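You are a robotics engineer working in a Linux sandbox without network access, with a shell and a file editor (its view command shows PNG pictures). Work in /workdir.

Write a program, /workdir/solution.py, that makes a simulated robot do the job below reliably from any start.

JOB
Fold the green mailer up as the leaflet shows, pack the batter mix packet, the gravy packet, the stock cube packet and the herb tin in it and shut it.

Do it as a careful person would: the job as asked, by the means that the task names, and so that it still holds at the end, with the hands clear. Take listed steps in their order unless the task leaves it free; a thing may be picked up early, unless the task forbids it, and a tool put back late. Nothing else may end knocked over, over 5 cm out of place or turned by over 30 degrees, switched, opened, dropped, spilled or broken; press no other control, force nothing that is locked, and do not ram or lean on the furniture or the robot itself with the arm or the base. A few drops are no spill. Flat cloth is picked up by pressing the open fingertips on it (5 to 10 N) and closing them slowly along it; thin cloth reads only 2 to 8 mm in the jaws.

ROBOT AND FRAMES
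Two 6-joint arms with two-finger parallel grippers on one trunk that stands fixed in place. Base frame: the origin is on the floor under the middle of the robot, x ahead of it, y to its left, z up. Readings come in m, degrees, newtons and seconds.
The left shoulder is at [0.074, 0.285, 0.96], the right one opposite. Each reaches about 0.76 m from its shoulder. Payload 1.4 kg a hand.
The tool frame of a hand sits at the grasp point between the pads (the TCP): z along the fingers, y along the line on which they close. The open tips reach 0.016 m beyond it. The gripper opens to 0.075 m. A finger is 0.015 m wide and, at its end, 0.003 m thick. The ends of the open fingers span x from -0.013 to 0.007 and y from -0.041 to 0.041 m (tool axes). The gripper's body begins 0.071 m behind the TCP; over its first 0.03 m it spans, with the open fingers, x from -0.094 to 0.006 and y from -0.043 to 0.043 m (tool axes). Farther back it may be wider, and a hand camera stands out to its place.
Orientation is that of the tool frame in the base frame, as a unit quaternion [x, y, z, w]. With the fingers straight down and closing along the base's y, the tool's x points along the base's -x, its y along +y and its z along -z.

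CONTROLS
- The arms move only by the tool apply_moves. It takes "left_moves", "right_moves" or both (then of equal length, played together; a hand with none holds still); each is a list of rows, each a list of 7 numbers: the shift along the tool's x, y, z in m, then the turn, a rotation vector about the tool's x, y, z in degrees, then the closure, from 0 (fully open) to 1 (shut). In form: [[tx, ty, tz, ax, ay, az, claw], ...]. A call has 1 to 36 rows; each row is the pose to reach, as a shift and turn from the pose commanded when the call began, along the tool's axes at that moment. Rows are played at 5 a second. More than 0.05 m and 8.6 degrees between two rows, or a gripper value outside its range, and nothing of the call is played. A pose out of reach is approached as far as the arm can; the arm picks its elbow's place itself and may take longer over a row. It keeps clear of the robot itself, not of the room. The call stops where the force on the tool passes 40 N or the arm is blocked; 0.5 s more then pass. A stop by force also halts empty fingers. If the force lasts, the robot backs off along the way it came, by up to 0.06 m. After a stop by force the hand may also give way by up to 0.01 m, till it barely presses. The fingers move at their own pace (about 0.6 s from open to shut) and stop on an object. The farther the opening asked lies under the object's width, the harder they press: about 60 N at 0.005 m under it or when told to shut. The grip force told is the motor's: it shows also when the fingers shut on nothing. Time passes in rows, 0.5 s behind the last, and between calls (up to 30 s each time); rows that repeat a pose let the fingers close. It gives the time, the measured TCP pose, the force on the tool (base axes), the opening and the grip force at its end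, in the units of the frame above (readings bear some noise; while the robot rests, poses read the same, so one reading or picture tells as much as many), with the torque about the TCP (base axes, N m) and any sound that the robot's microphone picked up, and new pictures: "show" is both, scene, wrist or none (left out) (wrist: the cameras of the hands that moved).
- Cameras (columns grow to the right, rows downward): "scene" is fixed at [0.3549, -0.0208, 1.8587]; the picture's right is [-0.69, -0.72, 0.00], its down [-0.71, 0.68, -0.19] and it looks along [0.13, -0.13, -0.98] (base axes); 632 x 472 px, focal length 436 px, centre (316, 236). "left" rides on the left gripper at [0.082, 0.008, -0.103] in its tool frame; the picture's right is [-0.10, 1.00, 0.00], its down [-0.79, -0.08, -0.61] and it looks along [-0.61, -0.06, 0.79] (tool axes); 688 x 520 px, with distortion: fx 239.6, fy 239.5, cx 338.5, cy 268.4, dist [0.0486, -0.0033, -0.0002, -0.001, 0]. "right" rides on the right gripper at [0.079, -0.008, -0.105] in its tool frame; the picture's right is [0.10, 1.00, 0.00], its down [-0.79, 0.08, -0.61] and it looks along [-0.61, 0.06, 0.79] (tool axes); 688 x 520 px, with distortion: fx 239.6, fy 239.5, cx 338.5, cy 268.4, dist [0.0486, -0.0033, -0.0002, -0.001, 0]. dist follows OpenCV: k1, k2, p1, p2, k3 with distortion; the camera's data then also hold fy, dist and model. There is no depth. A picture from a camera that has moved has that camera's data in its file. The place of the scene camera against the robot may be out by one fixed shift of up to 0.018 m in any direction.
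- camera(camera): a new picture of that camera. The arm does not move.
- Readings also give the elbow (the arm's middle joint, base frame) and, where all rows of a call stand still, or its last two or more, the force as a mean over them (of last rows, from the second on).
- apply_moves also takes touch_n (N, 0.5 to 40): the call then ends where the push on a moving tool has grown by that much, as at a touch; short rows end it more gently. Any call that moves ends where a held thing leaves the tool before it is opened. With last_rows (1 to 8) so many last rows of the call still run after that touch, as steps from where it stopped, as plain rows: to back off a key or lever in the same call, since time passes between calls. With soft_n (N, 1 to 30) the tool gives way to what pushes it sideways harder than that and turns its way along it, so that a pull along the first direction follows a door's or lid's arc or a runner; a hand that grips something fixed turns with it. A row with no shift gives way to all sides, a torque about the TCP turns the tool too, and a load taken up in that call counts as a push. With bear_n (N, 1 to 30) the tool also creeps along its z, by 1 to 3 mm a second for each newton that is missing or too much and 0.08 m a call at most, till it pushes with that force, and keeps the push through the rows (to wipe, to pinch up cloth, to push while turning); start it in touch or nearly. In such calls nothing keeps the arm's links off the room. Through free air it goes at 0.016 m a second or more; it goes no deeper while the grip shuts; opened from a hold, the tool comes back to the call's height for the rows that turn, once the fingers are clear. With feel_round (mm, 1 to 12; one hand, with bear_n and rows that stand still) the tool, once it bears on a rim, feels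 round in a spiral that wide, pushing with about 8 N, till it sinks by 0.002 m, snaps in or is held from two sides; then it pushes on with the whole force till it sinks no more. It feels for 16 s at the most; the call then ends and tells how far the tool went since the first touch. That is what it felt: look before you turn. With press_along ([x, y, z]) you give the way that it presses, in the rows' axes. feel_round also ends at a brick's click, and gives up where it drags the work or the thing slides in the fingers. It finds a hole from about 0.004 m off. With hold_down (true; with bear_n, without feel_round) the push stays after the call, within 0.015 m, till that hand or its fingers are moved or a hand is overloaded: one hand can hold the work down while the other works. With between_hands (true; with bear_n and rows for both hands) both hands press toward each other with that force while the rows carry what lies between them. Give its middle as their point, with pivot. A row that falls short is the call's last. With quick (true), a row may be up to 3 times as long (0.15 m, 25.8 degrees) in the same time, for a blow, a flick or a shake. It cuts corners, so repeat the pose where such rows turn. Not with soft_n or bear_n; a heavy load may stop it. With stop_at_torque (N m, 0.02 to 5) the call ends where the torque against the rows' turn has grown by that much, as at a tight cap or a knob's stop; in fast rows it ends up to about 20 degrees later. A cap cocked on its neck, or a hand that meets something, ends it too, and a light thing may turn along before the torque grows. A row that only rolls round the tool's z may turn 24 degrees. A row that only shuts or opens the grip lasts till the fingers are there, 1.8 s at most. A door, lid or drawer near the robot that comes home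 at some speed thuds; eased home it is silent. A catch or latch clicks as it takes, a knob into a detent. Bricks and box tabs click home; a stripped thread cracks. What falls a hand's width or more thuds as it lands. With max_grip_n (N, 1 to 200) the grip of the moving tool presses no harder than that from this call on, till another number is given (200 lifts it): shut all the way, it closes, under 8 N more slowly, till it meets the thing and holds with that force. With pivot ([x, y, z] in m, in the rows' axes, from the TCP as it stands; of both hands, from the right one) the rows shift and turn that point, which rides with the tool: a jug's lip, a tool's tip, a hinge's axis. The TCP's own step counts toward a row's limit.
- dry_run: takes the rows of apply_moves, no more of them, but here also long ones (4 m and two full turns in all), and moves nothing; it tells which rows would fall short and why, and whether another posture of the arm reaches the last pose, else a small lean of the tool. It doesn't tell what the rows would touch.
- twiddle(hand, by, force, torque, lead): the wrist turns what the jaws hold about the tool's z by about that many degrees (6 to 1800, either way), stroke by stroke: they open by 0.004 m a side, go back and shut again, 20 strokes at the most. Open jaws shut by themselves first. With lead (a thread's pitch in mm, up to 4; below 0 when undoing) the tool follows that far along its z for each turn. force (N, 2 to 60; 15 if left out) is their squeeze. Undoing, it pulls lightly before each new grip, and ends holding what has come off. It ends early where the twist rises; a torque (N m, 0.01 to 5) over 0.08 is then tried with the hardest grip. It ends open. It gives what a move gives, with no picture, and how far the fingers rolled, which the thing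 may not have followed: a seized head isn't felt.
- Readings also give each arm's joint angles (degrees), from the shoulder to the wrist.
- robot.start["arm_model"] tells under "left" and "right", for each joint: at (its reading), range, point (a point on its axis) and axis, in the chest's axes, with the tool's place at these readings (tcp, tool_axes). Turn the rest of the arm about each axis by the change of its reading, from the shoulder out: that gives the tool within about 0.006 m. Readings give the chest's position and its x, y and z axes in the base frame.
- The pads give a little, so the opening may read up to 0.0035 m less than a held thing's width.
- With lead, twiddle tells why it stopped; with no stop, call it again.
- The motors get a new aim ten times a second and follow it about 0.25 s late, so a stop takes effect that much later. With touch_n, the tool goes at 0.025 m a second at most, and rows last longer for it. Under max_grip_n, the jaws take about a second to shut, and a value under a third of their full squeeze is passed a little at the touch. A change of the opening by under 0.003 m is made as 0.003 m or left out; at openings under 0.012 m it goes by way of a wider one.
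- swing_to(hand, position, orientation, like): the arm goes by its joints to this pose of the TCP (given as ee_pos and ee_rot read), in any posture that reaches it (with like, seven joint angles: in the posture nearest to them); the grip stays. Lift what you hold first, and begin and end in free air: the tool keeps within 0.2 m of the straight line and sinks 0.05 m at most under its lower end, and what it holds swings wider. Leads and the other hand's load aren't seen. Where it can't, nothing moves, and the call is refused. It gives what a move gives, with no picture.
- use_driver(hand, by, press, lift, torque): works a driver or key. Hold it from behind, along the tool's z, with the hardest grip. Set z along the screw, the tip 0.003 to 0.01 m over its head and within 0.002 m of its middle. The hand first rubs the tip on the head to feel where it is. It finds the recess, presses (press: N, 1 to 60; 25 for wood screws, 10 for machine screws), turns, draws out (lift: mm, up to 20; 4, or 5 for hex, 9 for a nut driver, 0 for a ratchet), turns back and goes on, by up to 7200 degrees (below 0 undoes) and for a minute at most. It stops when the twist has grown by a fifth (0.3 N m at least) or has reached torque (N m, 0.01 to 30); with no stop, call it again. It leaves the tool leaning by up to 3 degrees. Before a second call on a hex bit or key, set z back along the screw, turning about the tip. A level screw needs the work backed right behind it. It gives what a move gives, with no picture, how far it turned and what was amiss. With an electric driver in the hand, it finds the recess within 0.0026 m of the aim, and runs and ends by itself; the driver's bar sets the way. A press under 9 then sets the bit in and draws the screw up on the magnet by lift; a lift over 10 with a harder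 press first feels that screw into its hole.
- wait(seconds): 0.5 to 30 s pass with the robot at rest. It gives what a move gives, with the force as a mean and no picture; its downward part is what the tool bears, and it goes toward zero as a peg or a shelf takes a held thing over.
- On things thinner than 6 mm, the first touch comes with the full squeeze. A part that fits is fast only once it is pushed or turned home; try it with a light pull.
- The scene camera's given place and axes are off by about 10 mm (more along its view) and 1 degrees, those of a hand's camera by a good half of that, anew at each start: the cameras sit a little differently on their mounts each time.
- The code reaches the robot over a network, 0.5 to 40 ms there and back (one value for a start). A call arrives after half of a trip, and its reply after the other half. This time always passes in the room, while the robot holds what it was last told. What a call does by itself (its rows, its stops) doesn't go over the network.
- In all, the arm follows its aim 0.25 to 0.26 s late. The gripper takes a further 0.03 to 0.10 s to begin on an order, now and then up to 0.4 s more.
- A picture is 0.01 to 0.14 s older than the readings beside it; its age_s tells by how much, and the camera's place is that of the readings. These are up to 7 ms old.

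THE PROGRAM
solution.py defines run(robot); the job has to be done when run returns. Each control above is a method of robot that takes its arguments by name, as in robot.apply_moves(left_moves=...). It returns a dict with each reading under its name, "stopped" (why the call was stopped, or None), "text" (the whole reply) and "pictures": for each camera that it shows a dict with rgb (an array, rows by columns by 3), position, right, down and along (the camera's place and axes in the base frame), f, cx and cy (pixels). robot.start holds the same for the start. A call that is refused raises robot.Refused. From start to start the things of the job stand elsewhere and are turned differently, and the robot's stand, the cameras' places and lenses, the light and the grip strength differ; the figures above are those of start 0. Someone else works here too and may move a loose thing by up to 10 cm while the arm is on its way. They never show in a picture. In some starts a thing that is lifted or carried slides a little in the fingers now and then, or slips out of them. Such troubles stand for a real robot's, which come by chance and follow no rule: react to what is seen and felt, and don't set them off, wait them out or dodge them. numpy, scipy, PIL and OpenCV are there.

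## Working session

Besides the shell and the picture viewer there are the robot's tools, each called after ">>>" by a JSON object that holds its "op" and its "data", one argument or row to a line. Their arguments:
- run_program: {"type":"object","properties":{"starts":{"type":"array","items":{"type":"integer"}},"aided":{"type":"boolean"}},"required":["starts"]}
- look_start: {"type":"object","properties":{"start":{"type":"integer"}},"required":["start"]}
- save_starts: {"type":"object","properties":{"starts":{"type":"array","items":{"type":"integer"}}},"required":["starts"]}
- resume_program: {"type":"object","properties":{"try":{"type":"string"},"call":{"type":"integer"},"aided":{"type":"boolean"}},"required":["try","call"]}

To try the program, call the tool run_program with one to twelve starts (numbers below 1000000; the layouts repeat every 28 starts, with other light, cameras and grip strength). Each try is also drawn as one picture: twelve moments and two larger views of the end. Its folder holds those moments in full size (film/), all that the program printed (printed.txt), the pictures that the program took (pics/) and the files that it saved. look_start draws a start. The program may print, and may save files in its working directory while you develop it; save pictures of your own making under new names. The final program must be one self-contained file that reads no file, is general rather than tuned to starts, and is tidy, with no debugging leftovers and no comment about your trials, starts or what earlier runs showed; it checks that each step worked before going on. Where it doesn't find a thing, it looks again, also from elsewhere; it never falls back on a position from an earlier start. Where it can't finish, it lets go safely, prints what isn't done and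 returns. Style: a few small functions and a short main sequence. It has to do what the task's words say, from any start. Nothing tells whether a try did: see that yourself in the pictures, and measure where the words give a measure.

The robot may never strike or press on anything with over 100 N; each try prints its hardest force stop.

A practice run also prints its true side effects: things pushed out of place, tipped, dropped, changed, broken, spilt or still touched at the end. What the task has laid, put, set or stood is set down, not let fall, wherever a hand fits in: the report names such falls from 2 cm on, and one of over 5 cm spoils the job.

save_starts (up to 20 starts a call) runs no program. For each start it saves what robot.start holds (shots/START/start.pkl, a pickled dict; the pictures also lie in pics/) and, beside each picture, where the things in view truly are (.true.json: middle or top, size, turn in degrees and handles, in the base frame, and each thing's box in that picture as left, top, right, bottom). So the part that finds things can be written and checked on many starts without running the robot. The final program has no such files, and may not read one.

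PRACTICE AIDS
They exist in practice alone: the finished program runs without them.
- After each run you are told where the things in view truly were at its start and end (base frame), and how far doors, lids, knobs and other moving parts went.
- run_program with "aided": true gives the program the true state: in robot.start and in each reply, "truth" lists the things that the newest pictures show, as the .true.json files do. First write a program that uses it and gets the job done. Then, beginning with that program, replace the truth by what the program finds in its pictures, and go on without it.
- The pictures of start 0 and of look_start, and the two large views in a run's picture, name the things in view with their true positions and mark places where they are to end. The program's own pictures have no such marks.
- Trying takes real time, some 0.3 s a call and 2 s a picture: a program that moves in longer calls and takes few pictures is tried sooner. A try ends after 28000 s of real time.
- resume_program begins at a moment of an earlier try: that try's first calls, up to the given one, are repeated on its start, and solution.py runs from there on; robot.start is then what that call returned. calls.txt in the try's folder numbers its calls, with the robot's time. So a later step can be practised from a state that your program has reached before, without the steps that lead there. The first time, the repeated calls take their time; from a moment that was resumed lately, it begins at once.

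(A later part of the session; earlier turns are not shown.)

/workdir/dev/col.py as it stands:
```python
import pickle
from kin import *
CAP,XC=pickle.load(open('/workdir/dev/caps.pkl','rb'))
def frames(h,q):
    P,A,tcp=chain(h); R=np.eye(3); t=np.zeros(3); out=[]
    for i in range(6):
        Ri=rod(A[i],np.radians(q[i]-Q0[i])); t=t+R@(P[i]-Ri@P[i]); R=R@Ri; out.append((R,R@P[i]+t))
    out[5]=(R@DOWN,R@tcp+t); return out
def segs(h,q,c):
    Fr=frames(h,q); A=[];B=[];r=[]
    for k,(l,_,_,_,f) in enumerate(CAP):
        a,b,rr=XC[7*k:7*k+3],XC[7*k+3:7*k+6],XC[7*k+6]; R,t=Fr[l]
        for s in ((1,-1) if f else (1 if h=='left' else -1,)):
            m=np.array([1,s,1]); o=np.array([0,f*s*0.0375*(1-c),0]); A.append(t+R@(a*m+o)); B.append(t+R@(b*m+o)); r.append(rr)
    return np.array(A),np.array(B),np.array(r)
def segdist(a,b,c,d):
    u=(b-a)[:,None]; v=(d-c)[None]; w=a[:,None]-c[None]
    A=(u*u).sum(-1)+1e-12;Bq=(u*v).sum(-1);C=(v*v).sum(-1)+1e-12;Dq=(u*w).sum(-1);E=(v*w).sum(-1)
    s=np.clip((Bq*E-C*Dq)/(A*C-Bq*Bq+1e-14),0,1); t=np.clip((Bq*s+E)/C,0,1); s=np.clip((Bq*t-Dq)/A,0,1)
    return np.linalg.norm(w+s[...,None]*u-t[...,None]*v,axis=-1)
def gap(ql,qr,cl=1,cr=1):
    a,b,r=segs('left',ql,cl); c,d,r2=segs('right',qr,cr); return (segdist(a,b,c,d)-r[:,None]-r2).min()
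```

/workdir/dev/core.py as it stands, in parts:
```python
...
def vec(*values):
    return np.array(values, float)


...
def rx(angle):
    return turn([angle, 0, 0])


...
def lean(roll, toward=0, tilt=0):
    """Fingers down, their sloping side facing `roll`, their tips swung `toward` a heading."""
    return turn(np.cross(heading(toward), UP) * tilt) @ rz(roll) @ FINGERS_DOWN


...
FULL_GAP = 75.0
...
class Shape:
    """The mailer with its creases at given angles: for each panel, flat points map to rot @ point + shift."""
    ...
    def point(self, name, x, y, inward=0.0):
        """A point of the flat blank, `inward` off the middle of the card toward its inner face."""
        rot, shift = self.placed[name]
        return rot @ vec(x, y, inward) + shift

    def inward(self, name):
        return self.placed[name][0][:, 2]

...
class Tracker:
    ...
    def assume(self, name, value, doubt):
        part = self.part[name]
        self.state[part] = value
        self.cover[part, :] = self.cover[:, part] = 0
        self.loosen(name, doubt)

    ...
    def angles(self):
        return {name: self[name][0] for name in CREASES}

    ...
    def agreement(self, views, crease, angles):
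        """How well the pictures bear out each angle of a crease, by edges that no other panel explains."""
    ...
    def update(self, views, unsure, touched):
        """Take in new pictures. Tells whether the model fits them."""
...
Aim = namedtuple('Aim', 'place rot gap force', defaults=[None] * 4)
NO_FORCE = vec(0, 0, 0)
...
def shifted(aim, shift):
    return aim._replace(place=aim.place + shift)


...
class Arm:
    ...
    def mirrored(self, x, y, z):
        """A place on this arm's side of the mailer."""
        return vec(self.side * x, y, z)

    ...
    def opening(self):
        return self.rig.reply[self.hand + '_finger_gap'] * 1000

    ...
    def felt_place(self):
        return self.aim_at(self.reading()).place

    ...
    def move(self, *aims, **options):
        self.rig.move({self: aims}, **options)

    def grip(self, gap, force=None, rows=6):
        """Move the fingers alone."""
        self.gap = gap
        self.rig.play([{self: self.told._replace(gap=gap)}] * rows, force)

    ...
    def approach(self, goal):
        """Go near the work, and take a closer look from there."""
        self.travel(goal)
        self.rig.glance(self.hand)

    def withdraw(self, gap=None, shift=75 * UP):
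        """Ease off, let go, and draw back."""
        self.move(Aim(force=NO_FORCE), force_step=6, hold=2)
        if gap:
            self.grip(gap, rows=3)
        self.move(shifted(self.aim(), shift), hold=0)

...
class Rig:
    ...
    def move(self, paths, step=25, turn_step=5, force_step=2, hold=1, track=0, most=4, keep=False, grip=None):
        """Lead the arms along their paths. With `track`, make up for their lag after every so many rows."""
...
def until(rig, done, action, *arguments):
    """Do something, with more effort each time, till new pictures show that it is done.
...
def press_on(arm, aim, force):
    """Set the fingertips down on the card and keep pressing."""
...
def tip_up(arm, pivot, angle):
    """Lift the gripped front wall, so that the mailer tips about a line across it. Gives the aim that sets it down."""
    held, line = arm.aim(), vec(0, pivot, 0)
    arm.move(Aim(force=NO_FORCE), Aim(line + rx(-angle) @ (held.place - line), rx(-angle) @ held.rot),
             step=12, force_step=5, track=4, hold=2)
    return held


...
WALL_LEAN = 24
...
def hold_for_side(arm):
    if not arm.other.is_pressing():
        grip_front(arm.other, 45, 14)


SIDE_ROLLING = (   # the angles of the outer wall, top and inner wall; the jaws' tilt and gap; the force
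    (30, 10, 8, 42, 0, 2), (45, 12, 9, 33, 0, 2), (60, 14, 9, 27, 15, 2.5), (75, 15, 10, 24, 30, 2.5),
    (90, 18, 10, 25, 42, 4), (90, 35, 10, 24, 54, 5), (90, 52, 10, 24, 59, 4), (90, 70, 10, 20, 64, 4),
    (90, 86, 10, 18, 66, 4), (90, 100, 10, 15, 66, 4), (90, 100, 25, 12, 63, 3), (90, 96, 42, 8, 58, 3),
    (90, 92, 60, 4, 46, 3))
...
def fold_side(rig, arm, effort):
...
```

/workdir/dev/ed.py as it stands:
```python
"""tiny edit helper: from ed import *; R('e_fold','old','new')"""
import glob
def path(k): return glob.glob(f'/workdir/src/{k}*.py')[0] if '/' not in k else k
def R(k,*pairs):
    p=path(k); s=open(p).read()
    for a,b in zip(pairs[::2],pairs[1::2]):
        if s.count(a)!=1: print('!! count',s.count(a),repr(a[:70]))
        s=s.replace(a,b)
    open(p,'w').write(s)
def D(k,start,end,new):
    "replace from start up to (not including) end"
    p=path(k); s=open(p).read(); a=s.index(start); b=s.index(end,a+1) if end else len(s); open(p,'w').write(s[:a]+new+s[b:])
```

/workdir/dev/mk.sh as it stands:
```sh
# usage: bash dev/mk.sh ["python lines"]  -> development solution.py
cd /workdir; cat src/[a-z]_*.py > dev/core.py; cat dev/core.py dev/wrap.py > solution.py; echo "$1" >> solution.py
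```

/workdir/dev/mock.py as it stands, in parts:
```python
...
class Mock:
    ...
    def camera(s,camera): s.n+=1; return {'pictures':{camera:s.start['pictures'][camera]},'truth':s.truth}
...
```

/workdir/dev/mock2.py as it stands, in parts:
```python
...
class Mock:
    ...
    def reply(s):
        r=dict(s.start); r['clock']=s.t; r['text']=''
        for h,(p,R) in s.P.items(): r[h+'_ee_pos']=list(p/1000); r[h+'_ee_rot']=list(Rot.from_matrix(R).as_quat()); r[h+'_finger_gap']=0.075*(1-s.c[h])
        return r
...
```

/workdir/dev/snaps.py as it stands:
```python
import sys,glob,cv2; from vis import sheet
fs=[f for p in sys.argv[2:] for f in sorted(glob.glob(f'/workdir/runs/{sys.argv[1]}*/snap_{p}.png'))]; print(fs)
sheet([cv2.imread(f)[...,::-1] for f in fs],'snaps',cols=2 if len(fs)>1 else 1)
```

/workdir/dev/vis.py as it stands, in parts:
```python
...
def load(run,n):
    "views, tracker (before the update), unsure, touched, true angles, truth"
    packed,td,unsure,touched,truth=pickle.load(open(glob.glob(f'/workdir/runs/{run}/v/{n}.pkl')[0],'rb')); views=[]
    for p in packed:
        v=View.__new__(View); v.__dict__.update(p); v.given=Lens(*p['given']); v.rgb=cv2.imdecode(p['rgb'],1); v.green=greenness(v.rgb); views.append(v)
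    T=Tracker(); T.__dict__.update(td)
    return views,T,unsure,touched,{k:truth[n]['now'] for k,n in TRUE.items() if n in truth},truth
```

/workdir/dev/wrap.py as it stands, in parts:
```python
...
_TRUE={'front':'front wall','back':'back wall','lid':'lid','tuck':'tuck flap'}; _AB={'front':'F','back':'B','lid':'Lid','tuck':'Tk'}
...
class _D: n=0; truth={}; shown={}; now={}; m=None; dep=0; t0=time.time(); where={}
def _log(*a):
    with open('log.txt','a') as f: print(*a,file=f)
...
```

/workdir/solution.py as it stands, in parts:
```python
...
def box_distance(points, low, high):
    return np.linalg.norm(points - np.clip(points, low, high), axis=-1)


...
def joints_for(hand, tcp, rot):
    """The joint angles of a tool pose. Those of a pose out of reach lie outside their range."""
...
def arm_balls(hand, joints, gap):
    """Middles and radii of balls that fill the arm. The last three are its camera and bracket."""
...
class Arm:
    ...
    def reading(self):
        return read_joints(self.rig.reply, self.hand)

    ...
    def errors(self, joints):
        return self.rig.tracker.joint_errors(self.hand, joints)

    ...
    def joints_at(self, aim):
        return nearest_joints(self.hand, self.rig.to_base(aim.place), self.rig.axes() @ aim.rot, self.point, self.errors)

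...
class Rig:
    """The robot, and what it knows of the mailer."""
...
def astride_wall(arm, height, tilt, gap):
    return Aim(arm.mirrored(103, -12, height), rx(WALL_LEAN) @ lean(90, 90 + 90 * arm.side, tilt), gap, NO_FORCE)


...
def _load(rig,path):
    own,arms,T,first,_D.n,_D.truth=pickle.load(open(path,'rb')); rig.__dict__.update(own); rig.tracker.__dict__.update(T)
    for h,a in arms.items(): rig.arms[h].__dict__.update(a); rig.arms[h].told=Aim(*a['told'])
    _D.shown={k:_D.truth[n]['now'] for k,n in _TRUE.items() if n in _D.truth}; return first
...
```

>>> {"op": "resume_program", "data": {
  "try": "092_start9",
  "call": 84,
  "aided": true
}}

```text
start 9: the program ran to its end; ended at 633 s after 367 calls; force stops 0; side effects: kit box front is still touched; picture: runs/101_start9/film.png
truly, at the start (base frame, m): green mailer middle [0.304, 0.133, 0.741], turned -74.0 degrees; batter mix packet middle [0.22, -0.234, 0.755], turned 101.0 degrees; green mailer inside top [0.307, 0.134, 0.743], turned -74.0 degrees; gravy packet middle [0.293, -0.224, 0.754], turned 96.0 degrees; stock cube packet middle [0.366, -0.213, 0.753], turned 100.0 degrees; herb tin middle [0.44, -0.202, 0.754], turned 95.0 degrees; green mailer front wall middle [0.209, 0.105, 0.741], turned to 0.0 degrees (shut 90.0, open 0.0); green mailer right front ear middle [0.248, -0.024, 0.741], turned to -0.0 degrees (shut 90.0, open 0.0); green mailer right outer wall middle [0.343, -0.003, 0.741], turned to 0.0 degrees (shut 90.0, open 0.0); small steel tray middle [0.327, -0.219, 0.746], turned 98.0 degrees; green mailer right wall top middle [0.353, -0.037, 0.741], turned to 0.0 degrees (shut 90.0, open 0.0); green mailer back wall middle [0.399, 0.161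, 0.741], turned to -0.0 degrees (shut 90.0, open 0.0); green mailer right inner wall middle [0.363, -0.071, 0.741], turned to 0.0 degrees (shut 90.0, open 0.0); green mailer right back ear middle [0.435, 0.031, 0.741], turned to 0.0 degrees (shut 90.0, open 0.0); green mailer left front ear middle [0.172, 0.234, 0.741], turned to -0.0 degrees (shut 90.0, open 0.0); green mailer left outer wall middle [0.264, 0.268, 0.741], turned to 0.0 degrees (shut 90.0, open 0.0)
truly, at the end (base frame, m): green mailer middle [0.373, 0.19, 0.742], turned -89.0 degrees; batter mix packet middle [0.22, -0.234, 0.755], turned 101.0 degrees; green mailer inside top [0.377, 0.19, 0.743], turned -89.0 degrees; gravy packet middle [0.293, -0.224, 0.754], turned 96.0 degrees; stock cube packet middle [0.366, -0.213, 0.753], turned 100.0 degrees; herb tin middle [0.44, -0.202, 0.754], turned 95.0 degrees; green mailer front wall middle [0.307, 0.189, 0.774], turned to 89.4 degrees (shut 90.0, open 0.0); green mailer left front ear middle [0.335, 0.295, 0.773], turned to 88.6 degrees (shut 90.0, open 0.0); green mailer left back ear middle [0.41, 0.296, 0.774], turned to 87.9 degrees (shut 90.0, open 0.0); green mailer left outer wall middle [0.371, 0.331, 0.742], turned to 0.3 degrees (shut 90.0, open 0.0); green mailer right inner wall middle [0.376, 0.04, 0.793], turned to 56.8 degrees (shut 90.0, open 0.0); green mailer left wall top middle [0.371, 0.367, 0.742], turned to -0.0 degrees (shut 90.0, open 0.0); green mailer back wall middle [0.441, 0.191, 0.774], turned to 87.7 degrees (shut 90.0, open 0.0); green mailer right wall top middle [0.376, 0.019, 0.766], turned to 56.0 degrees (shut 90.0, open 0.0); green mailer right lid wing middle [0.446, 0.07, 0.873], turned to 1.3 degrees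 (shut 90.0, open 0.0); green mailer left lid wing middle [0.434, 0.311, 0.873], turned to 20.0 degrees (shut 90.0, open 0.0)
truly, parts that move: green mailer front wall turns from 90 (shut) to 0 (open) degrees: 0 at the start, 0 to 153.1 on the way, 89.4 at the end; green mailer right front ear turns from 90 (shut) to 0 (open) degrees: -0 at the start, -51.4 to 156.3 on the way, 89 at the end; green mailer right outer wall turns from 90 (shut) to 0 (open) degrees: 0 at the start, -0.1 to 90.4 on the way, 19.1 at the end; green mailer right wall top turns from 90 (shut) to 0 (open) degrees: 0 at the start, 0 to 99.7 on the way, 56 at the end; green mailer back wall turns from 90 (shut) to 0 (open) degrees: -0 at the start, -0.1 to 152.7 on the way, 87.7 at the end; green mailer right inner wall turns from 90 (shut) to 0 (open) degrees: 0 at the start, 0 to 106.5 on the way, 56.8 at the end; green mailer right back ear turns from 90 (shut) to 0 (open) degrees: 0 at the start, -43.7 to 144.7 on the way, 82.6 at the end; green mailer left front ear turns from 90 (shut) to 0 (open) degrees: -0 at the start, -51.4 to 153.7 on the way, 88.6 at the end
== #451 fold_side right 1 t=633 real=1193
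```

```bash
cd /workdir; grep -E " B[=~]|^==|raise_back|swing" runs/101_start9/log.txt | sed -n '1,/STEP fold the side/p' | cut -c1-150; sed -n '/STEP fold the side/,$p' runs/101_start9/log.txt | cut -c1-150
```

```text
== #84 raise_back 0 t=127 real=141
== #84 lift_lid 0 t=127 real=141
== #84 pinch_up_wing 0 t=127 real=141
#121 lift_lid l(-107 132 138) e(-2 6 3) F(-2 5 -1) g75 B=60 Lid=8 LW=34 
#123 lift_lid l(-186 183 49) e(-1 0 -3) F(2 -2 1) g75 B=26 Lid=0 LW=22 
#126 LOOK sl 0.89 at(381 170 -91) err(6 -7 0) B~27/26
#131 raise_back l(-84 190 27) e(-6 5 5) F(-4 2 -1) g0 M+(2 6 -3 t0) B=22 LW=51 
#141 swing l(-78 44 130) e(0 5 10) F(-3 6 6) g0 M+(-3 -10 6 t0) B=102 Lid=-4 Tk=-4 LW=26 
#142 swing l(-81 152 87) e(-3 0 -1) F(0 0 2) g0 B=61 Lid=2 Tk=-1 
#158 swing l(-78 -19 90) e(0 -2 1) F(-2 3 0) g0 M+(-3 -8 2 t0) B=131 
#167 raise_back l(-38 22 28) e(-3 2 -2) F(-2 5 6) g0 M+(-2 -8 3 t0) B=138 LBe=-5 RBe=-5 
#169 raise_back l(-187 104 134) e(3 0 -3) F(0 0 -1) g0 M+(-1 -5 1 t0) B=78 LBe=-1 RBe=-1 
#176 LOOK slr 0.90 at(353 173 -83) err(5 -7 -1) B~78/78 LBe~-2/-1 RBe~-1/-1
== #176 raise_back 1 t=256 real=344
#189 raise_back l(-77 128 109) e(1 2 1) F(-1 3 -1) g0 
#196 swing l(-79 46 124) e(-1 6 4) F(-3 6 5) g0 M+(-3 -5 3 t0) B=102 Lid=-6 
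#197 swing l(-80 151 86) e(-2 0 -2) F(-1 1 0) g0 B=78 Lid=-0 
#213 swing l(-79 -16 89) e(-1 1 0) F(-2 3 0) g0 Lid=3 
#222 raise_back l(-40 17 36) e(-5 -1 7) F(-8 1 18) g0 B=148 LBe=-26 RBe=-26 
#224 raise_back l(-189 105 134) e(1 1 -3) F(0 0 -1) g0 F=82 LBe=-20 LW=20 RBe=-20 
#231 LOOK slr 0.86 at(348 175 -80) err(5 -7 -1) B~89/153 LBe~-21/-20 RBe~-21/-20
== #231 STEP fold the ears in t=328 real=456
== #231 carry_to_spot 0 t=328 real=456
#236 grip_front l(-39 -71 40) e(1 0 -1) F(0 0 0) g38 B=89 
#244 carry_to_spot l(-51 -29 44) e(0 -1 0) F(1 -1 -1) g2 M+(-6 28 -10 t1) B=86 
== #252 fold_flaps right 0 t=358 real=505
#283 fold_flap r(73 44 23) e(4 2 -2) F(3 -2 1) g0 B=76 RBe=145 
== #294 fold_flaps right 1 t=420 real=641
== #322 fold_flaps left 0 t=461 real=723
== #367 STEP fold the side walls t=519 real=860
== #367 STEP fold the side walls t=519 real=860
== #367 fold_side right 0 t=519 real=860
== #367 crease_side right 0 t=519 real=860
#369 LOOK l 0.90 d(-1 0 0) err(5 -11 -1)
#371 grip_front l(-45 -66 42) e(0 2 1) F(0 -1 0) g38 
#372 grip l(-45 -66 41) e(0 2 0) F(0 -1 2) g2 M+(-1 3 0 t0)
#373 grip_front l(-46 -66 41) e(-1 1 -1) F(-2 -1 15) g2 
#375 LOOK r 0.95 d(3 -4 1) err(8 -9 -1)
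#377 crease_side r(262 -37 10) e(0 -2 -1) F(1 -1 1) g0 
#380 tip_up l(-41 -55 85) e(1 -2 0) F(1 -2 0) g2 M+(2 -2 0 t20) 
#382 crease_side r(227 -36 5) e(5 -1 -3) F(2 -1 2) g0 M+(-3 -2 1 t20) 
#383 crease_side r(221 -37 23) e(1 -2 -2) F(1 0 -2) g0 l(-46 -79 41) e(-4 -5 -1) F(-2 1 13) g2 M+(-1 -4 0 t0) RO=10 RT=8 RI=7 
#390 crease_side r(133 -6 110) e(-1 4 2) F(2 -2 0) g30 RFe=89 RBe=87 RO=81 RT=6 RI=5 
#391 crease_side r(251 -29 129) e(1 1 -1) F(0 0 -1) g0 RO=40 RT=1 RI=1 
#394 LOOK sr 0.87 at(379 181 -90) err(6 -9 -1) RO~37/40
== #394 straighten_back 0 t=558 real=966
#395 travel<approach r(193 101 128) e(3 -3 -6) F(1 -3 0) g0 RBe=82 
#396 LOOK r 0.95 d(-1 -1 0) err(6 -9 -1)
#397 straighten_back r(135 111 100) e(5 -3 -4) F(2 -2 0) g0 
#402 straighten_back r(130 65 114) e(0 2 1) F(1 3 -1) g0 F=91 RBe=88 RW=5 
#403 straighten_back r(200 94 131) e(-1 6 0) F(0 3 1) g0 B=90 RBe=86 RW=1 
#406 LOOK sr 0.83 at(378 181 -91) err(5 -9 -2) B~91/90
== #406 before roll_side t=573 real=1012
#408 LOOK r 0.92 d(1 -1 0) err(5 -8 -1)
     #409 r(256 -38 45) e(2 -3 -2) F(0 1 0) g0
#409 roll_side r(256 -38 45) e(2 -3 -2) F(0 1 0) g0 
     #410 r(239 -38 45) e(0 -3 0) F(1 -1 2) g0
     #411 r(224 -37 42) e(1 -2 -1) F(1 -2 1) g0
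     #412 r(209 -35 46) e(-1 0 -2) F(1 0 0) g0
     #413 r(197 -30 71) e(-6 5 9) F(0 0 -1) g0
     #414 r(189 -34 78) e(-5 -1 4) F(0 -1 -2) g0 RO=46
     #415 r(180 -28 87) e(-3 1 1) F(0 1 0) g0 RO=53
     #416 r(172 -24 92) e(2 1 -2) F(1 0 -1) g6 RO=59
     #417 r(155 -20 100) e(-2 -2 -3) F(0 0 -2) g15 RO=69
     #418 r(146 -17 101) e(5 -4 -4) F(2 -1 -1) g25 RBe=88 RO=76 RT=3
     #419 r(127 -13 104) e(3 -4 -2) F(2 -2 -1) g33 RO=88
     #420 r(113 -10 100) e(6 -1 -3) F(5 -3 2) g42 RO=90 RT=15 RI=12
     #421 r(103 -9 89) e(3 -2 -4) F(5 -3 2) g54 RT=37
     #422 r(97 -9 78) e(4 -2 -4) F(2 -2 3) g60 RT=55
     #423 r(95 -9 66) e(4 -2 -3) F(2 -3 2) g64 RT=75
     #424 r(97 -10 50) e(6 -2 -5) F(2 -1 2) g67 RT=96
     #425 r(96 -7 46) e(3 1 0) F(2 -2 3) g67 RT=100 RI=14
     #426 r(89 1 43) e(-12 11 10) F(1 0 2) g59 B=88 RI=18
     #427 r(97 -2 34) e(-5 10 5) F(0 1 2) g48 RI=41
#427 roll_side r(97 -2 34) e(-5 10 5) F(0 1 2) g48 
== #427 before squeeze_side t=597 real=1080
     #428 r(94 -3 32) e(-9 9 7) F(3 0 1) g34 RI=50
#428 squeeze_side r(94 -3 32) e(-9 9 7) F(3 0 1) g34 
#429 grip r(99 -3 32) e(-4 9 7) F(6 -1 3) g23 RT=94 RI=67
     #430 r(103 -4 32) e(0 8 5) F(3 0 2) g12 RT=69 RI=106
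#430 squeeze_side r(103 -4 32) e(0 8 5) F(3 0 2) g12 
#431 grip r(102 -3 34) e(-1 9 7) F(-2 -1 0) g19 RT=74 RI=95
#433 seat_side r(101 -9 38) e(-2 3 0) F(-1 1 0) g19 RT=77 RI=89 
#434 grip r(102 -9 38) e(-1 3 0) F(-1 1 0) g16 RI=92
#435 seat_side r(102 -9 35) e(-1 3 13) F(1 0 7) g16 
#438 withdraw<seat_side r(99 -8 98) e(-4 4 1) F(0 0 0) g38 RBe=86 RO=52 RT=56 RI=57 
#440 LOOK r 0.63 d(-19 0 -2) err(4 -27 -1)
#442 press_on<seat_side r(100 -4 81) e(-2 1 1) F(0 0 1) g38 
#445 press_on<seat_side r(104 -6 65) e(2 -1 -5) F(1 0 2) g38 RO=49 RT=60 
#446 press_on<seat_side r(141 -25 21) e(39 -20 -49) F(1 1 2) g38 RBe=82 RO=-0 RT=74 RI=75 
#447 withdraw<seat_side r(127 -16 37) e(25 -11 -33) F(2 1 0) g38 RBe=87 RO=14 
#448 withdraw<seat_side r(103 4 146) e(1 9 1) F(1 0 0) g38 RBe=83 RO=19 RT=56 RI=57 
#451 LOOK sr 0.70 at(379 181 -90) err(6 -9 -1) RO~17/19
== #451 fold_side right 1 t=633 real=1193
```

```bash
cd /workdir; cat > dev/st.py <<'E'
"""load a checkpoint offline: from st import *; rig=at('101_start9',427)"""
import sys,os,pickle,importlib.util,numpy as np
sp=importlib.util.spec_from_file_location('sol','/workdir/solution.py'); S=importlib.util.module_from_spec(sp); sp.loader.exec_module(S)
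np.set_printoptions(precision=1,suppress=True,linewidth=150)
def at(run,n):
    p=f'/workdir/runs/{run}/st/{n}.pkl'
    class R: start=pickle.load(open(p,'rb'))[0]['reply']
    rig=S.Rig(R); S._load(rig,p); return rig
E
cd dev; python3 - <<'E'
from st import *
rig=at('101_start9',427); a=rig.right
print('want',a.joints,'read',a.reading(),'trim',a.trim,'told',S.joints_for('right',a.told.place,a.told.rot), 'err',a.errors(a.joints))
for aim in (S.astride_wall(a,25,-4,32),S.astride_wall(a,38,0,32)):
    q=a.joints_at(aim); m,r=S.arm_balls('right',q,32); o,ro=S.arm_balls('left',rig.left.joints,2)
    print(q,(S.box_distance(m,*S.TRUNK)-r)[6:].min(),m[-1],(S.cdist(m,o)-r[:,None]-ro).min())
print(rig.reply['text'][:300])
E
sed -n '342,346p' ../runs/101_start9/calls.txt | cut -c1-300
```

```text
want [ 55.   46.2  86.1  27.9 105.7  51.5] read [ 54.9  46.2  85.5  26.6 107.   51.7] trim [ 0.3 -0.4 -0.1  0.3  0.3 -0. ] told [ 55.1  48.   85.9  31.6 109.1  51.6] err [-1.3  0.1 -0.2  2.   1.  -0.7]
[ 56.8  52.6  74.3  40.7 111.   55.6] 26.81052167640928 [224.8  99.6 845.7] 37.82597157639984
[ 56.   48.   80.   35.9 108.5  53.5] 26.89077216684737 [224.9  90.6 859.2] 55.43324223653924
clock: 596.6
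left_ee_pos: [0.3074, 0.2425, 0.7938]
left_ee_rot: [0.694, 0.672, -0.191, 0.176]
left_contact_force: [-0.5, 1.2, 15.4]
left_ft_torque: [-0.18, 0.0, -0.08]
left_finger_gap: 0.0025
left_gripper_force: 51.6
left_joint angles: [2.8, 13.0, 0.0, 137.5, 30.0, 59.9, -89.2]
left_elbow: [0.1391, 
342 486.9 s apply_moves
343 491.3 s apply_moves
344 491.3 s camera
345 492.8 s apply_moves
346 493.7 s apply_moves
```

```bash
cd /workdir; sed -n '427p' runs/101_start9/calls.txt; bash dev/mk.sh "RESUME='/workdir/runs/101_start9/st/427.pkl'; VERBOSE=('exp',)
def exp(rig):
    arm=rig.right
    arm.move(astride_wall(arm, 29, -4, 32), step=4)
    arm.grip(0, 25, rows=4)
    for t in (0,4,8,12,8,4,0,-4,-8,0): arm.move(astride_wall(arm, 30, t, 0), turn_step=2.5, hold=0)
    arm.grip(0,3,rows=3)
    arm.grip(15,rows=3)
    arm.grip(24,rows=3)
    snap(rig,'a',('scene','right'))
    raise _Halt
STEPS=[('x',exp)]*8"
```

```text
427 596.6 s apply_moves
```

>>> {"op": "resume_program", "data": {
  "try": "101_start9",
  "call": 427,
  "aided": true
}}

```text
start 9: the program ran to its end; ended at 617 s after 17 calls; force stops 0; side effects: kit box front is still touched; picture: runs/102_start9/film.png
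truly, at the start (base frame, m): green mailer middle [0.304, 0.133, 0.741], turned -74.0 degrees; batter mix packet middle [0.22, -0.234, 0.755], turned 101.0 degrees; green mailer inside top [0.307, 0.134, 0.743], turned -74.0 degrees; gravy packet middle [0.293, -0.224, 0.754], turned 96.0 degrees; stock cube packet middle [0.366, -0.213, 0.753], turned 100.0 degrees; herb tin middle [0.44, -0.202, 0.754], turned 95.0 degrees; green mailer front wall middle [0.209, 0.105, 0.741], turned to 0.0 degrees (shut 90.0, open 0.0); green mailer right front ear middle [0.248, -0.024, 0.741], turned to -0.0 degrees (shut 90.0, open 0.0); green mailer right outer wall middle [0.343, -0.003, 0.741], turned to 0.0 degrees (shut 90.0, open 0.0); small steel tray middle [0.327, -0.219, 0.746], turned 98.0 degrees; green mailer right wall top middle [0.353, -0.037, 0.741], turned to 0.0 degrees (shut 90.0, open 0.0); green mailer back wall middle [0.399, 0.161, 0.741], turned to -0.0 degrees (shut 90.0, open 0.0); green mailer right inner wall middle [0.363, -0.071, 0.741], turned to 0.0 degrees (shut 90.0, open 0.0); green mailer right back ear middle [0.435, 0.031, 0.741], turned to 0.0 degrees (shut 90.0, open 0.0); green mailer left front ear middle [0.172, 0.234, 0.741], turned to -0.0 degrees (shut 90.0, open 0.0); green mailer left outer wall middle [0.264, 0.268, 0.741], turned to 0.0 degrees (shut 90.0, open 0.0)
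truly, at the end (base frame, m): green mailer middle [0.373, 0.19, 0.742], turned -89.0 degrees; green mailer inside top [0.377, 0.19, 0.743], turned -89.0 degrees; herb tin middle [0.44, -0.202, 0.754], turned 95.0 degrees; green mailer right inner wall middle [0.374, 0.089, 0.777], turned to 108.5 degrees (shut 90.0, open 0.0); green mailer right outer wall middle [0.374, 0.081, 0.774], turned to 89.8 degrees (shut 90.0, open 0.0); green mailer right front ear middle [0.337, 0.084, 0.773], turned to 89.6 degrees (shut 90.0, open 0.0); green mailer right wall top middle [0.374, 0.084, 0.808], turned to 69.6 degrees (shut 90.0, open 0.0); green mailer right back ear middle [0.412, 0.085, 0.774], turned to 89.6 degrees (shut 90.0, open 0.0); green mailer front wall middle [0.306, 0.189, 0.774], turned to 89.5 degrees (shut 90.0, open 0.0); green mailer left front ear middle [0.335, 0.295, 0.773], turned to 88.6 degrees (shut 90.0, open 0.0); green mailer left back ear middle [0.409, 0.296, 0.774], turned to 87.9 degrees (shut 90.0, open 0.0); green mailer left outer wall middle [0.371, 0.331, 0.742], turned to 0.3 degrees (shut 90.0, open 0.0); green mailer right lid wing middle [0.445, 0.069, 0.873], turned to 1.3 degrees (shut 90.0, open 0.0); green mailer back wall middle [0.441, 0.19, 0.774], turned to 87.6 degrees (shut 90.0, open 0.0); green mailer left wall top middle [0.371, 0.366, 0.742], turned to -0.0 degrees (shut 90.0, open 0.0); green mailer lid middle [0.444, 0.19, 0.871], turned to 0.9 degrees (shut 90.0, open 0.0)
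truly, parts that move: green mailer front wall turns from 90 (shut) to 0 (open) degrees: 0 at the start, 0 to 91.2 on the way, 89.5 at the end; green mailer right front ear turns from 90 (shut) to 0 (open) degrees: -0 at the start, -23.7 to 156.3 on the way, 89.6 at the end; green mailer right outer wall turns from 90 (shut) to 0 (open) degrees: 0 at the start, -0.1 to 90.4 on the way, 89.8 at the end; green mailer right wall top turns from 90 (shut) to 0 (open) degrees: 0 at the start, 0 to 99.7 on the way, 69.6 at the end; green mailer back wall turns from 90 (shut) to 0 (open) degrees: -0 at the start, -0.1 to 152.7 on the way, 87.6 at the end; green mailer right inner wall turns from 90 (shut) to 0 (open) degrees: 0 at the start, 0 to 109.9 on the way, 108.5 at the end; green mailer right back ear turns from 90 (shut) to 0 (open) degrees: 0 at the start, -43.7 to 144.7 on the way, 89.6 at the end; green mailer left front ear turns from 90 (shut) to 0 (open) degrees: -0 at the start, -23.7 to 153.7 on the way, 88.6 at the end
SNAP a F=89.5 B=87.6 Lid=0.9 LFe=88.6 LBe=87.9 LO=0.3 LT=-0.0 RFe=89.6 RBe=89.6 RW=1.3 RO=89.8 RT=69.6 RI=108.5
```

```bash
cd /workdir; grep -v "^     " runs/102_start9/log.txt | cut -c1-150; cd dev; python3 snaps.py 102 'a_right'
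```

```text
#428 exp r(94 -3 35) e(-9 9 6) F(2 0 2) g34 
#429 grip r(99 -3 34) e(-4 9 5) F(5 1 3) g22 RT=96 RI=65
#430 exp r(100 -2 36) e(-3 10 6) F(-1 1 0) g18 
#431 exp r(103 -2 36) e(0 10 6) F(0 1 2) g15 
#432 exp r(104 -2 36) e(1 10 6) F(-2 2 3) g12 
#433 exp r(104 -2 37) e(1 10 7) F(-5 3 3) g14 
#434 exp r(103 -4 35) e(0 8 5) F(2 -1 2) g12 
#435 exp r(104 -4 35) e(1 8 5) F(3 -1 2) g12 
#436 exp r(104 -4 35) e(1 8 5) F(3 0 2) g11 
#437 exp r(105 -4 35) e(2 8 5) F(5 0 3) g9 
#438 exp r(107 -5 35) e(4 7 5) F(8 -1 2) g12 
#439 exp r(105 -4 37) e(2 8 7) F(-2 3 2) g9 
#440 grip r(106 -3 36) e(3 9 6) F(0 2 -2) g9
#441 grip r(103 -8 34) e(0 4 4) F(-3 1 0) g15
#442 grip r(104 -9 33) e(1 3 3) F(-2 1 -1) g24
SNAP a F=89.5 B=87.6 Lid=0.9 LFe=88.6 LBe=87.9 LO=0.3 LT=-0.0 RFe=89.6 RBe=89.6 RW=1.3 RO=89.8 RT=69.6 RI=108.5
['/workdir/runs/102_start9/snap_a_right.png']
```

View /workdir/view/snaps.png

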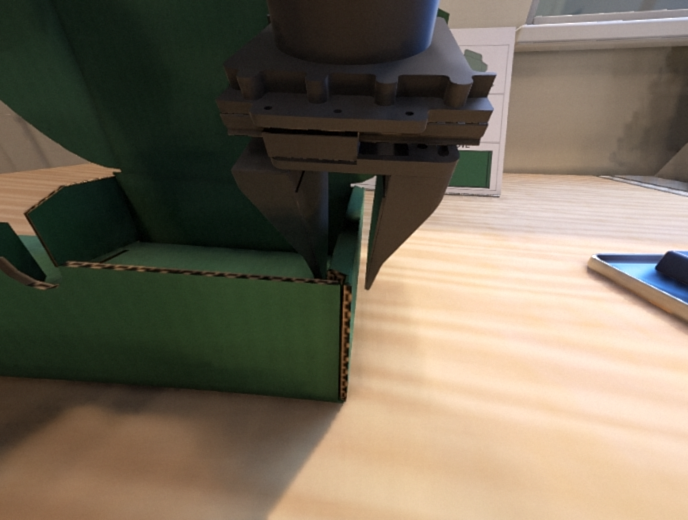

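```bash
cd /workdir; cat >> dev/wrap.py <<'E'
def peek(rig,*names):
    "true angles for the developer alone"
    t={}
    for c in('scene','left','right'):
        if all(_TRUE[k] in t for k in names): break
        rig.robot.camera(camera=c); t.update(_D.now)
    _log('      PEEK',' '.join(f"{_AB[k]}={t[_TRUE[k]]['now']}" for k in names if _TRUE[k] in t))
E
bash dev/mk.sh "RESUME='/workdir/runs/101_start9/st/427.pkl'
def exp(rig):
    arm=rig.right; P=lambda: peek(rig,'right top','right inner')
    arm.move(astride_wall(arm, 29, -4, 32), step=4)
    arm.grip(0, 25, rows=4); P()
    for t in (3,10,3,-3,-7): arm.move(astride_wall(arm, 30, t, 0), turn_step=2.5, hold=0); P()
    arm.grip(17,rows=3); P()
    arm.move(astride_wall(arm, 38, 1, 17), step=10, track=2); P()
    arm.grip(0, 8); P()
    for z,t in ((30,-1),(22,-3),(14,-5)): arm.move(astride_wall(arm, z, t, 0), step=2, hold=1); P()
    raise _Halt
STEPS=[('x',exp)]*8"
```

```text
(no output)
```

>>> {"op": "resume_program", "data": {
  "try": "101_start9",
  "call": 427,
  "aided": true
}}

```text
start 9: the program ran to its end; ended at 618 s after 26 calls; force stops 0; side effects: kit box front is still touched; kit box right side is still touched; kit box right inner is still touched; picture: runs/103_start9/film.png
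truly, at the start (base frame, m): green mailer middle [0.304, 0.133, 0.741], turned -74.0 degrees; batter mix packet middle [0.22, -0.234, 0.755], turned 101.0 degrees; green mailer inside top [0.307, 0.134, 0.743], turned -74.0 degrees; gravy packet middle [0.293, -0.224, 0.754], turned 96.0 degrees; stock cube packet middle [0.366, -0.213, 0.753], turned 100.0 degrees; herb tin middle [0.44, -0.202, 0.754], turned 95.0 degrees; green mailer front wall middle [0.209, 0.105, 0.741], turned to 0.0 degrees (shut 90.0, open 0.0); green mailer right front ear middle [0.248, -0.024, 0.741], turned to -0.0 degrees (shut 90.0, open 0.0); green mailer right outer wall middle [0.343, -0.003, 0.741], turned to 0.0 degrees (shut 90.0, open 0.0); small steel tray middle [0.327, -0.219, 0.746], turned 98.0 degrees; green mailer right wall top middle [0.353, -0.037, 0.741], turned to 0.0 degrees (shut 90.0, open 0.0); green mailer back wall middle [0.399, 0.161, 0.741], turned to -0.0 degrees (shut 90.0, open 0.0); green mailer right inner wall middle [0.363, -0.071, 0.741], turned to 0.0 degrees (shut 90.0, open 0.0); green mailer right back ear middle [0.435, 0.031, 0.741], turned to 0.0 degrees (shut 90.0, open 0.0); green mailer left front ear middle [0.172, 0.234, 0.741], turned to -0.0 degrees (shut 90.0, open 0.0); green mailer left outer wall middle [0.264, 0.268, 0.741], turned to 0.0 degrees (shut 90.0, open 0.0)
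truly, at the end (base frame, m): green mailer middle [0.373, 0.19, 0.741], turned -89.0 degrees; green mailer inside top [0.377, 0.19, 0.743], turned -89.0 degrees; gravy packet middle [0.293, -0.224, 0.754], turned 96.0 degrees; herb tin middle [0.44, -0.202, 0.754], turned 95.0 degrees; green mailer right front ear middle [0.338, 0.084, 0.773], turned to 90.0 degrees (shut 90.0, open 0.0); green mailer right inner wall middle [0.375, 0.088, 0.775], turned to 98.5 degrees (shut 90.0, open 0.0); green mailer right outer wall middle [0.375, 0.082, 0.774], turned to 90.4 degrees (shut 90.0, open 0.0); green mailer right wall top middle [0.375, 0.086, 0.807], turned to 81.9 degrees (shut 90.0, open 0.0); green mailer front wall middle [0.307, 0.189, 0.774], turned to 89.6 degrees (shut 90.0, open 0.0); green mailer left front ear middle [0.335, 0.295, 0.773], turned to 88.6 degrees (shut 90.0, open 0.0); green mailer right back ear middle [0.412, 0.086, 0.774], turned to 90.0 degrees (shut 90.0, open 0.0); green mailer left back ear middle [0.409, 0.297, 0.774], turned to 87.9 degrees (shut 90.0, open 0.0); green mailer left outer wall middle [0.371, 0.331, 0.742], turned to 0.3 degrees (shut 90.0, open 0.0); green mailer right lid wing middle [0.444, 0.07, 0.873], turned to 1.3 degrees (shut 90.0, open 0.0); green mailer back wall middle [0.441, 0.191, 0.774], turned to 88.0 degrees (shut 90.0, open 0.0); green mailer left wall top middle [0.371, 0.367, 0.742], turned to -0.0 degrees (shut 90.0, open 0.0)
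truly, parts that move: green mailer front wall turns from 90 (shut) to 0 (open) degrees: 0 at the start, 0 to 89.6 on the way, 89.6 at the end; green mailer right front ear turns from 90 (shut) to 0 (open) degrees: -0 at the start, -0 to 90 on the way, 90 at the end; green mailer right outer wall turns from 90 (shut) to 0 (open) degrees: 0 at the start, 0 to 90.4 on the way, 90.4 at the end; green mailer right wall top turns from 90 (shut) to 0 (open) degrees: 0 at the start, 0 to 99.7 on the way, 81.9 at the end; green mailer back wall turns from 90 (shut) to 0 (open) degrees: -0 at the start, -0 to 88 on the way, 88 at the end; green mailer right inner wall turns from 90 (shut) to 0 (open) degrees: 0 at the start, 0 to 108.2 on the way, 98.5 at the end; green mailer right back ear turns from 90 (shut) to 0 (open) degrees: 0 at the start, 0 to 90 on the way, 90 at the end; green mailer left front ear turns from 90 (shut) to 0 (open) degrees: -0 at the start, -0 to 88.6 on the way, 88.6 at the end
      PEEK RT=81.9 RI=98.5
```

```bash
cd /workdir; cut -c1-110 runs/103_start9/log.txt
```

```text
#428 exp r(94 -3 35) e(-9 9 6) F(2 0 2) g34 RI=48 
#429 grip r(99 -3 34) e(-4 9 5) F(5 1 3) g22 RT=96 RI=65
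      PEEK RT=95.5 RI=65.1
#431 exp r(102 -2 36) e(-1 10 6) F(-1 1 0) g17 RT=82 RI=85 
      PEEK RT=82.4 RI=85.2
#433 exp r(104 -2 37) e(1 10 7) F(-2 2 2) g13 RT=72 RI=102 
      PEEK RT=71.8 RI=102.1
#435 exp r(103 -4 35) e(0 8 5) F(5 -1 4) g12 
      PEEK RT=71.7 RI=102.3
#437 exp r(103 -4 35) e(0 8 5) F(5 0 2) g12 RI=104 
      PEEK RT=69.8 RI=104.5
#439 exp r(106 -5 35) e(3 7 5) F(7 -1 2) g11 RI=108 
      PEEK RT=71.9 RI=108.2
#441 grip r(106 -13 28) e(3 -1 -2) F(3 -1 0) g17 RT=78 RI=102
      PEEK RT=77.6 RI=101.6
   !#443 heard click, click
#444 exp r(103 -12 37) e(0 0 -1) F(-1 0 0) g17 RT=80 RI=99 
      PEEK RT=80.4 RI=98.9
#446 grip r(106 -12 37) e(3 0 -1) F(-2 1 1) g9
      PEEK RT=81.0 RI=99.4
#448 exp r(105 -15 35) e(2 -3 5) F(4 -3 4) g9 
      PEEK RT=81.0 RI=99.3
#450 exp r(105 -15 35) e(2 -3 13) F(7 -3 7) g9 
      PEEK RT=81.2 RI=99.1
#452 exp r(105 -15 34) e(2 -3 20) F(8 -3 10) g10 
      PEEK RT=81.9 RI=98.5
```

```bash
cd /workdir/dev; cat relook.py; python3 - <<'E'
from ed import *
R('c','''    def agreement(self, views, crease, angles):
        """How well the pictures bear out each angle of a crease, by edges that no other panel explains."""''','''    def agreement(self, views, crease, folds):
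        """How well the pictures bear out each way to fold what hangs on a crease, by edges that nothing else explains."""''',
'''        shapes = [self.shape({crease: angle}) for angle in angles]
        scores = np.zeros(len(angles))''','''        shapes = [*map(self.shape, folds)]
        scores = np.zeros(len(folds))''',
'''            angles = [self[crease][0], *range(-50, 120, 4)]
            scores = self.agreement(views, crease, angles)
            best = angles[np.argmax(scores)]
            if abs(best - angles[0]) > 5 and scores.max() > scores[0] + 3:
                state[self.part[crease]] = best
''','''            folds = [{}, *likely_folds(crease)]
            scores = self.agreement(views, crease, folds)
            best = folds[np.argmax(scores)]
            if scores.max() > scores[0] + 3 and any(abs(angle - self[name]) > 5 for name, angle in best.items()):
                for name, angle in best.items():
                    state[self.part[name]] = angle
''','''class Tracker:''','''def likely_folds(crease):
    if 'outer' not in crease:
        return [{crease: angle} for angle in range(-50, 120, 4)]
    curls = [(outer, *curl) for outer in range(0, 70, 4) for curl in ((0, 0), (55, 3), (55, 50))] + [(90, 80, 99)]
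    return [side_folded(crease.split()[0], *angles) for angles in curls]


class Tracker:''')
R('b','''def hangs_on(name, crease):''','''def side_folded(hand, outer, top, inner):
    return {hand + ' outer': outer, hand + ' top': top, hand + ' inner': inner}


def hangs_on(name, crease):''')
D('e','SIDE_ROLLING = (','def flatten_left_wing','''SIDE_ROLLING = (   # the angles of the outer wall, top and inner wall; the jaws' tilt and gap; the force
    (30, 10, 8, 42, 0, 2), (45, 12, 9, 33, 0, 2), (60, 14, 9, 27, 15, 2.5), (75, 15, 10, 24, 30, 2.5),
    (90, 18, 10, 25, 42, 4), (90, 35, 10, 24, 54, 5), (90, 52, 10, 24, 59, 4), (90, 70, 10, 20, 64, 4),
    (90, 86, 10, 18, 66, 4), (90, 100, 10, 15, 66, 4), (90, 100, 25, 12, 63, 3), (90, 96, 42, 8, 58, 3),
    (90, 92, 60, 4, 46, 3))
SIDE_ROLLING_AGAIN = ((70, 65, 55, 33, 68, 2), (90, 85, 55, 16, 62, 3), (90, 100, 58, 8, 55, 3), (90, 92, 62, 4, 46, 3))


def pushing_side(arm, outer, top, inner, tilt, gap=0, force=0):
    """The jaws across a side wall, one finger pushing on its inner wall, the hand leaning clear of the lid."""
    shape, panel = Shape(side_folded(arm.hand, outer, top, inner)), arm.hand + ' inner'
    rot = rx(np.interp(outer, [30, 75], [0, WALL_LEAN])) @ lean(90, 90 + 90 * arm.side, tilt)
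    place = shape.point(panel, arm.side * 222, np.interp(outer, [30, 75], [-35, -12]), -2)
    return Aim(place - arm.side * gap / 2 * rot[:, 1], rot, gap, force * shape.inward(panel))


def expect_side(arm, *angles):
    for crease, angle in side_folded(arm.hand, *angles).items():
        arm.rig.tracker.assume(crease, angle, 4)
    arm.rig.unsure.append(arm.hand + ' outer')


def crease_side(rig, arm, effort):
    """Tip the mailer to get a finger under its flat side, and raise that part of the way."""
    under = pushing_side(arm, 4.5, 0, 0, 50)
    hold_for_side(arm)
    arm.approach(shifted(under, arm.mirrored(45, 0, 55)))
    arm.move(shifted(under, arm.mirrored(40, 0, 2)), step=15, track=3)
    held = tip_up(arm.other, 66.5, 19 + 2 * effort)
    arm.move(shifted(under, arm.mirrored(-4 * effort, 0, 0)), step=10, track=3, most=2)
    expect_side(arm, 38, 1, 1)
    rig.move({arm: [pushing_side(arm, 10, 4, 3, 50, 0, 2)], arm.other: [held]}, step=8, force_step=3)
    arm.move(*(pushing_side(arm, *row) for row in SIDE_ROLLING[:4]), step=10, turn_step=8, track=3, hold=4)
    arm.move(pushing_side(arm, 45, 0, 0, 35), Aim(arm.mirrored(250, -30, 85)), Aim(arm.mirrored(250, -30, 130)),
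             step=20, turn_step=8, force_step=4, hold=0)


def roll_side(rig, arm):
    """Push the side up by its inner wall, and bend that over the ears between the open jaws."""
    outer, top, inner = map(rig.angle, side_folded(arm.hand, 0, 0, 0))
    if top + inner < 40:
        rows, away = [(np.clip(outer - 14, 4.5, 28), 0, 0, 44), *SIDE_ROLLING], arm.mirrored(40, 0, 5)
    else:
        rows, away = [(outer - 5, top, inner, 45, FULL_GAP), *SIDE_ROLLING_AGAIN], arm.mirrored(30, 0, 30)
    path = [pushing_side(arm, *row) for row in rows]
    arm.approach(shifted(path[0], away + arm.mirrored(15, 0, 50)))
    arm.move(shifted(path[0], away), grip=15, hold=0)
    expect_side(arm, 50, 55, 50)
    arm.move(*path, step=10, turn_step=8, track=2, hold=0)


def astride_wall(arm, height, tilt, gap):
    return Aim(arm.mirrored(103, -10, height), rx(WALL_LEAN) @ lean(90, 90 + 90 * arm.side, tilt), gap, NO_FORCE)


def squeeze_side(arm):
    """Squeeze the doubled wall, rocking the jaws to ease its tabs over the floor. Tells whether it stays closed."""
    arm.move(astride_wall(arm, 28, -4, 32), step=4)
    for squeeze in (25, 25, 35, 45) if arm.felt_place()[2] < 48 else ():
        arm.grip(0, squeeze, rows=4)
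        arm.move(astride_wall(arm, 30, 11, 0), astride_wall(arm, 30, -8, 0), turn_step=2.5, hold=2)
        arm.grip(arm.opening() + 7, rows=3)
        arm.move(astride_wall(arm, 36, -1, arm.gap), step=10, track=2)
        arm.grip(0, 8)
        if arm.opening() < 11.5:
            return arm.opening() > 6.5
    return False


def press_side_home(rig, arm):
    top = Aim(arm.mirrored(102, -5, 70), lean(180, 90 + 90 * arm.side, 20), 38)
    press_on(arm, top, 16)
    arm.withdraw()


''')
D('e','def fold_side(rig','def side_is_home','''def fold_side(rig, arm, effort):
    rig.listening_to = arm.hand
    if rig.angle(arm.hand + ' outer') > 82:
        return press_side_home(rig, arm)
    if arm is rig.left:
        until(rig, lambda: rig.angle('left wing') < 7, flatten_left_wing)
    until(rig, lambda: rig.shape().point(arm.hand + ' inner', arm.side * 243, 0)[2] > 45, crease_side, arm)
    hold_for_side(arm)
    if arm is rig.right:
        until(rig, lambda: rig.angle('back') > 82, straighten_back)
    roll_side(rig, arm)
    if squeeze_side(arm):
        expect_side(arm, 90, 81, 98)
        if rig.clicks[arm.hand] < 2:
            arm.move(astride_wall(arm, 16, -5, 0), astride_wall(arm, 30, -1, 0), step=2)
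        arm.withdraw(gap=38)
    else:
        arm.withdraw(FULL_GAP, arm.mirrored(50, 0, 75))


''')
R('e',"force=vec(0, -3, -5)),","force=vec(0, -4, -10)),","at(150 + 2 * effort, -35, 54)","at(151 + 2 * effort, -35, 54)")
E
cd ..; bash dev/mk.sh ""; for r in 095 099 101; do python3 dev/relook.py "$r*" "RO~" | cut -c1-200; done
```

```text
"re-run saved full looks: relook.py RUNGLOB"
from vis import *
for d in sorted(glob.glob('/workdir/runs/'+sys.argv[1])):
    for n in sorted(int(os.path.basename(p)[:-4]) for p in glob.glob(d+'/v/*.pkl')):
        views,T,unsure,touched,A,truth=load(os.path.basename(d),n)
        if not unsure or (len(sys.argv)>2 and not re.search(sys.argv[2],' '.join(unsure))): continue
        t=time.time(); T.update(views,unsure,touched)
        print(d[-11:],n,' '.join(f"{AB[k]}~{T[k][0]:.0f}/{A.get(k,999):.0f}"+('!!' if abs(T[k][0]-A.get(k,999))>8 else '') for k in unsure),f'{time.time()-t:.1f}s')
```

```bash
cd /workdir/dev; for r in 095 096 097 099 100 101; do python3 relook.py "$r*" "outer" | cut -c1-200; done
```

```text
/095_start9 292 RO~29/29 0.9s
/095_start9 408 RO~12/12 0.8s
/096_start9 292 RO~31/30 0.6s
/097_start9 292 RO~30/30 0.5s
/097_start9 384 RO~37/38 0.9s
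/099_start9 295 RO~44/48 0.4s
/099_start9 372 RO~44/49 RO~44/49 1.2s
/101_start9 394 RO~37/40 0.5s
/101_start9 451 RO~17/19 RO~17/19 1.0s
```

```bash
cd /workdir/dev; python3 - <<'E'
from vis import *
views,T,unsure,touched,A,truth=load('095_start9',352); T.update(views,['right outer'],True); print([round(T[k][0]) for k in('right outer','right top','right inner')])
E
cd ..; bash dev/mk.sh "RESUME='/workdir/runs/101_start9/st/427.pkl'; STOP=r' [2]\$'; VERBOSE=('roll_side',); mark('roll_side')
def exp(rig):
    arm=rig.right
    if squeeze_side(arm):
        expect_side(arm, 90, 81, 98)
        if rig.clicks[arm.hand] < 2:
            arm.move(astride_wall(arm, 16, -5, 0), astride_wall(arm, 30, -1, 0), step=2)
        arm.withdraw(gap=38)
    else: raise _Halt
    look_it_over(rig); fold_side_walls(rig)
STEPS=list(STEPS); STEPS[5]=('x',exp)"
```

```text
[44, 1, 1]
```

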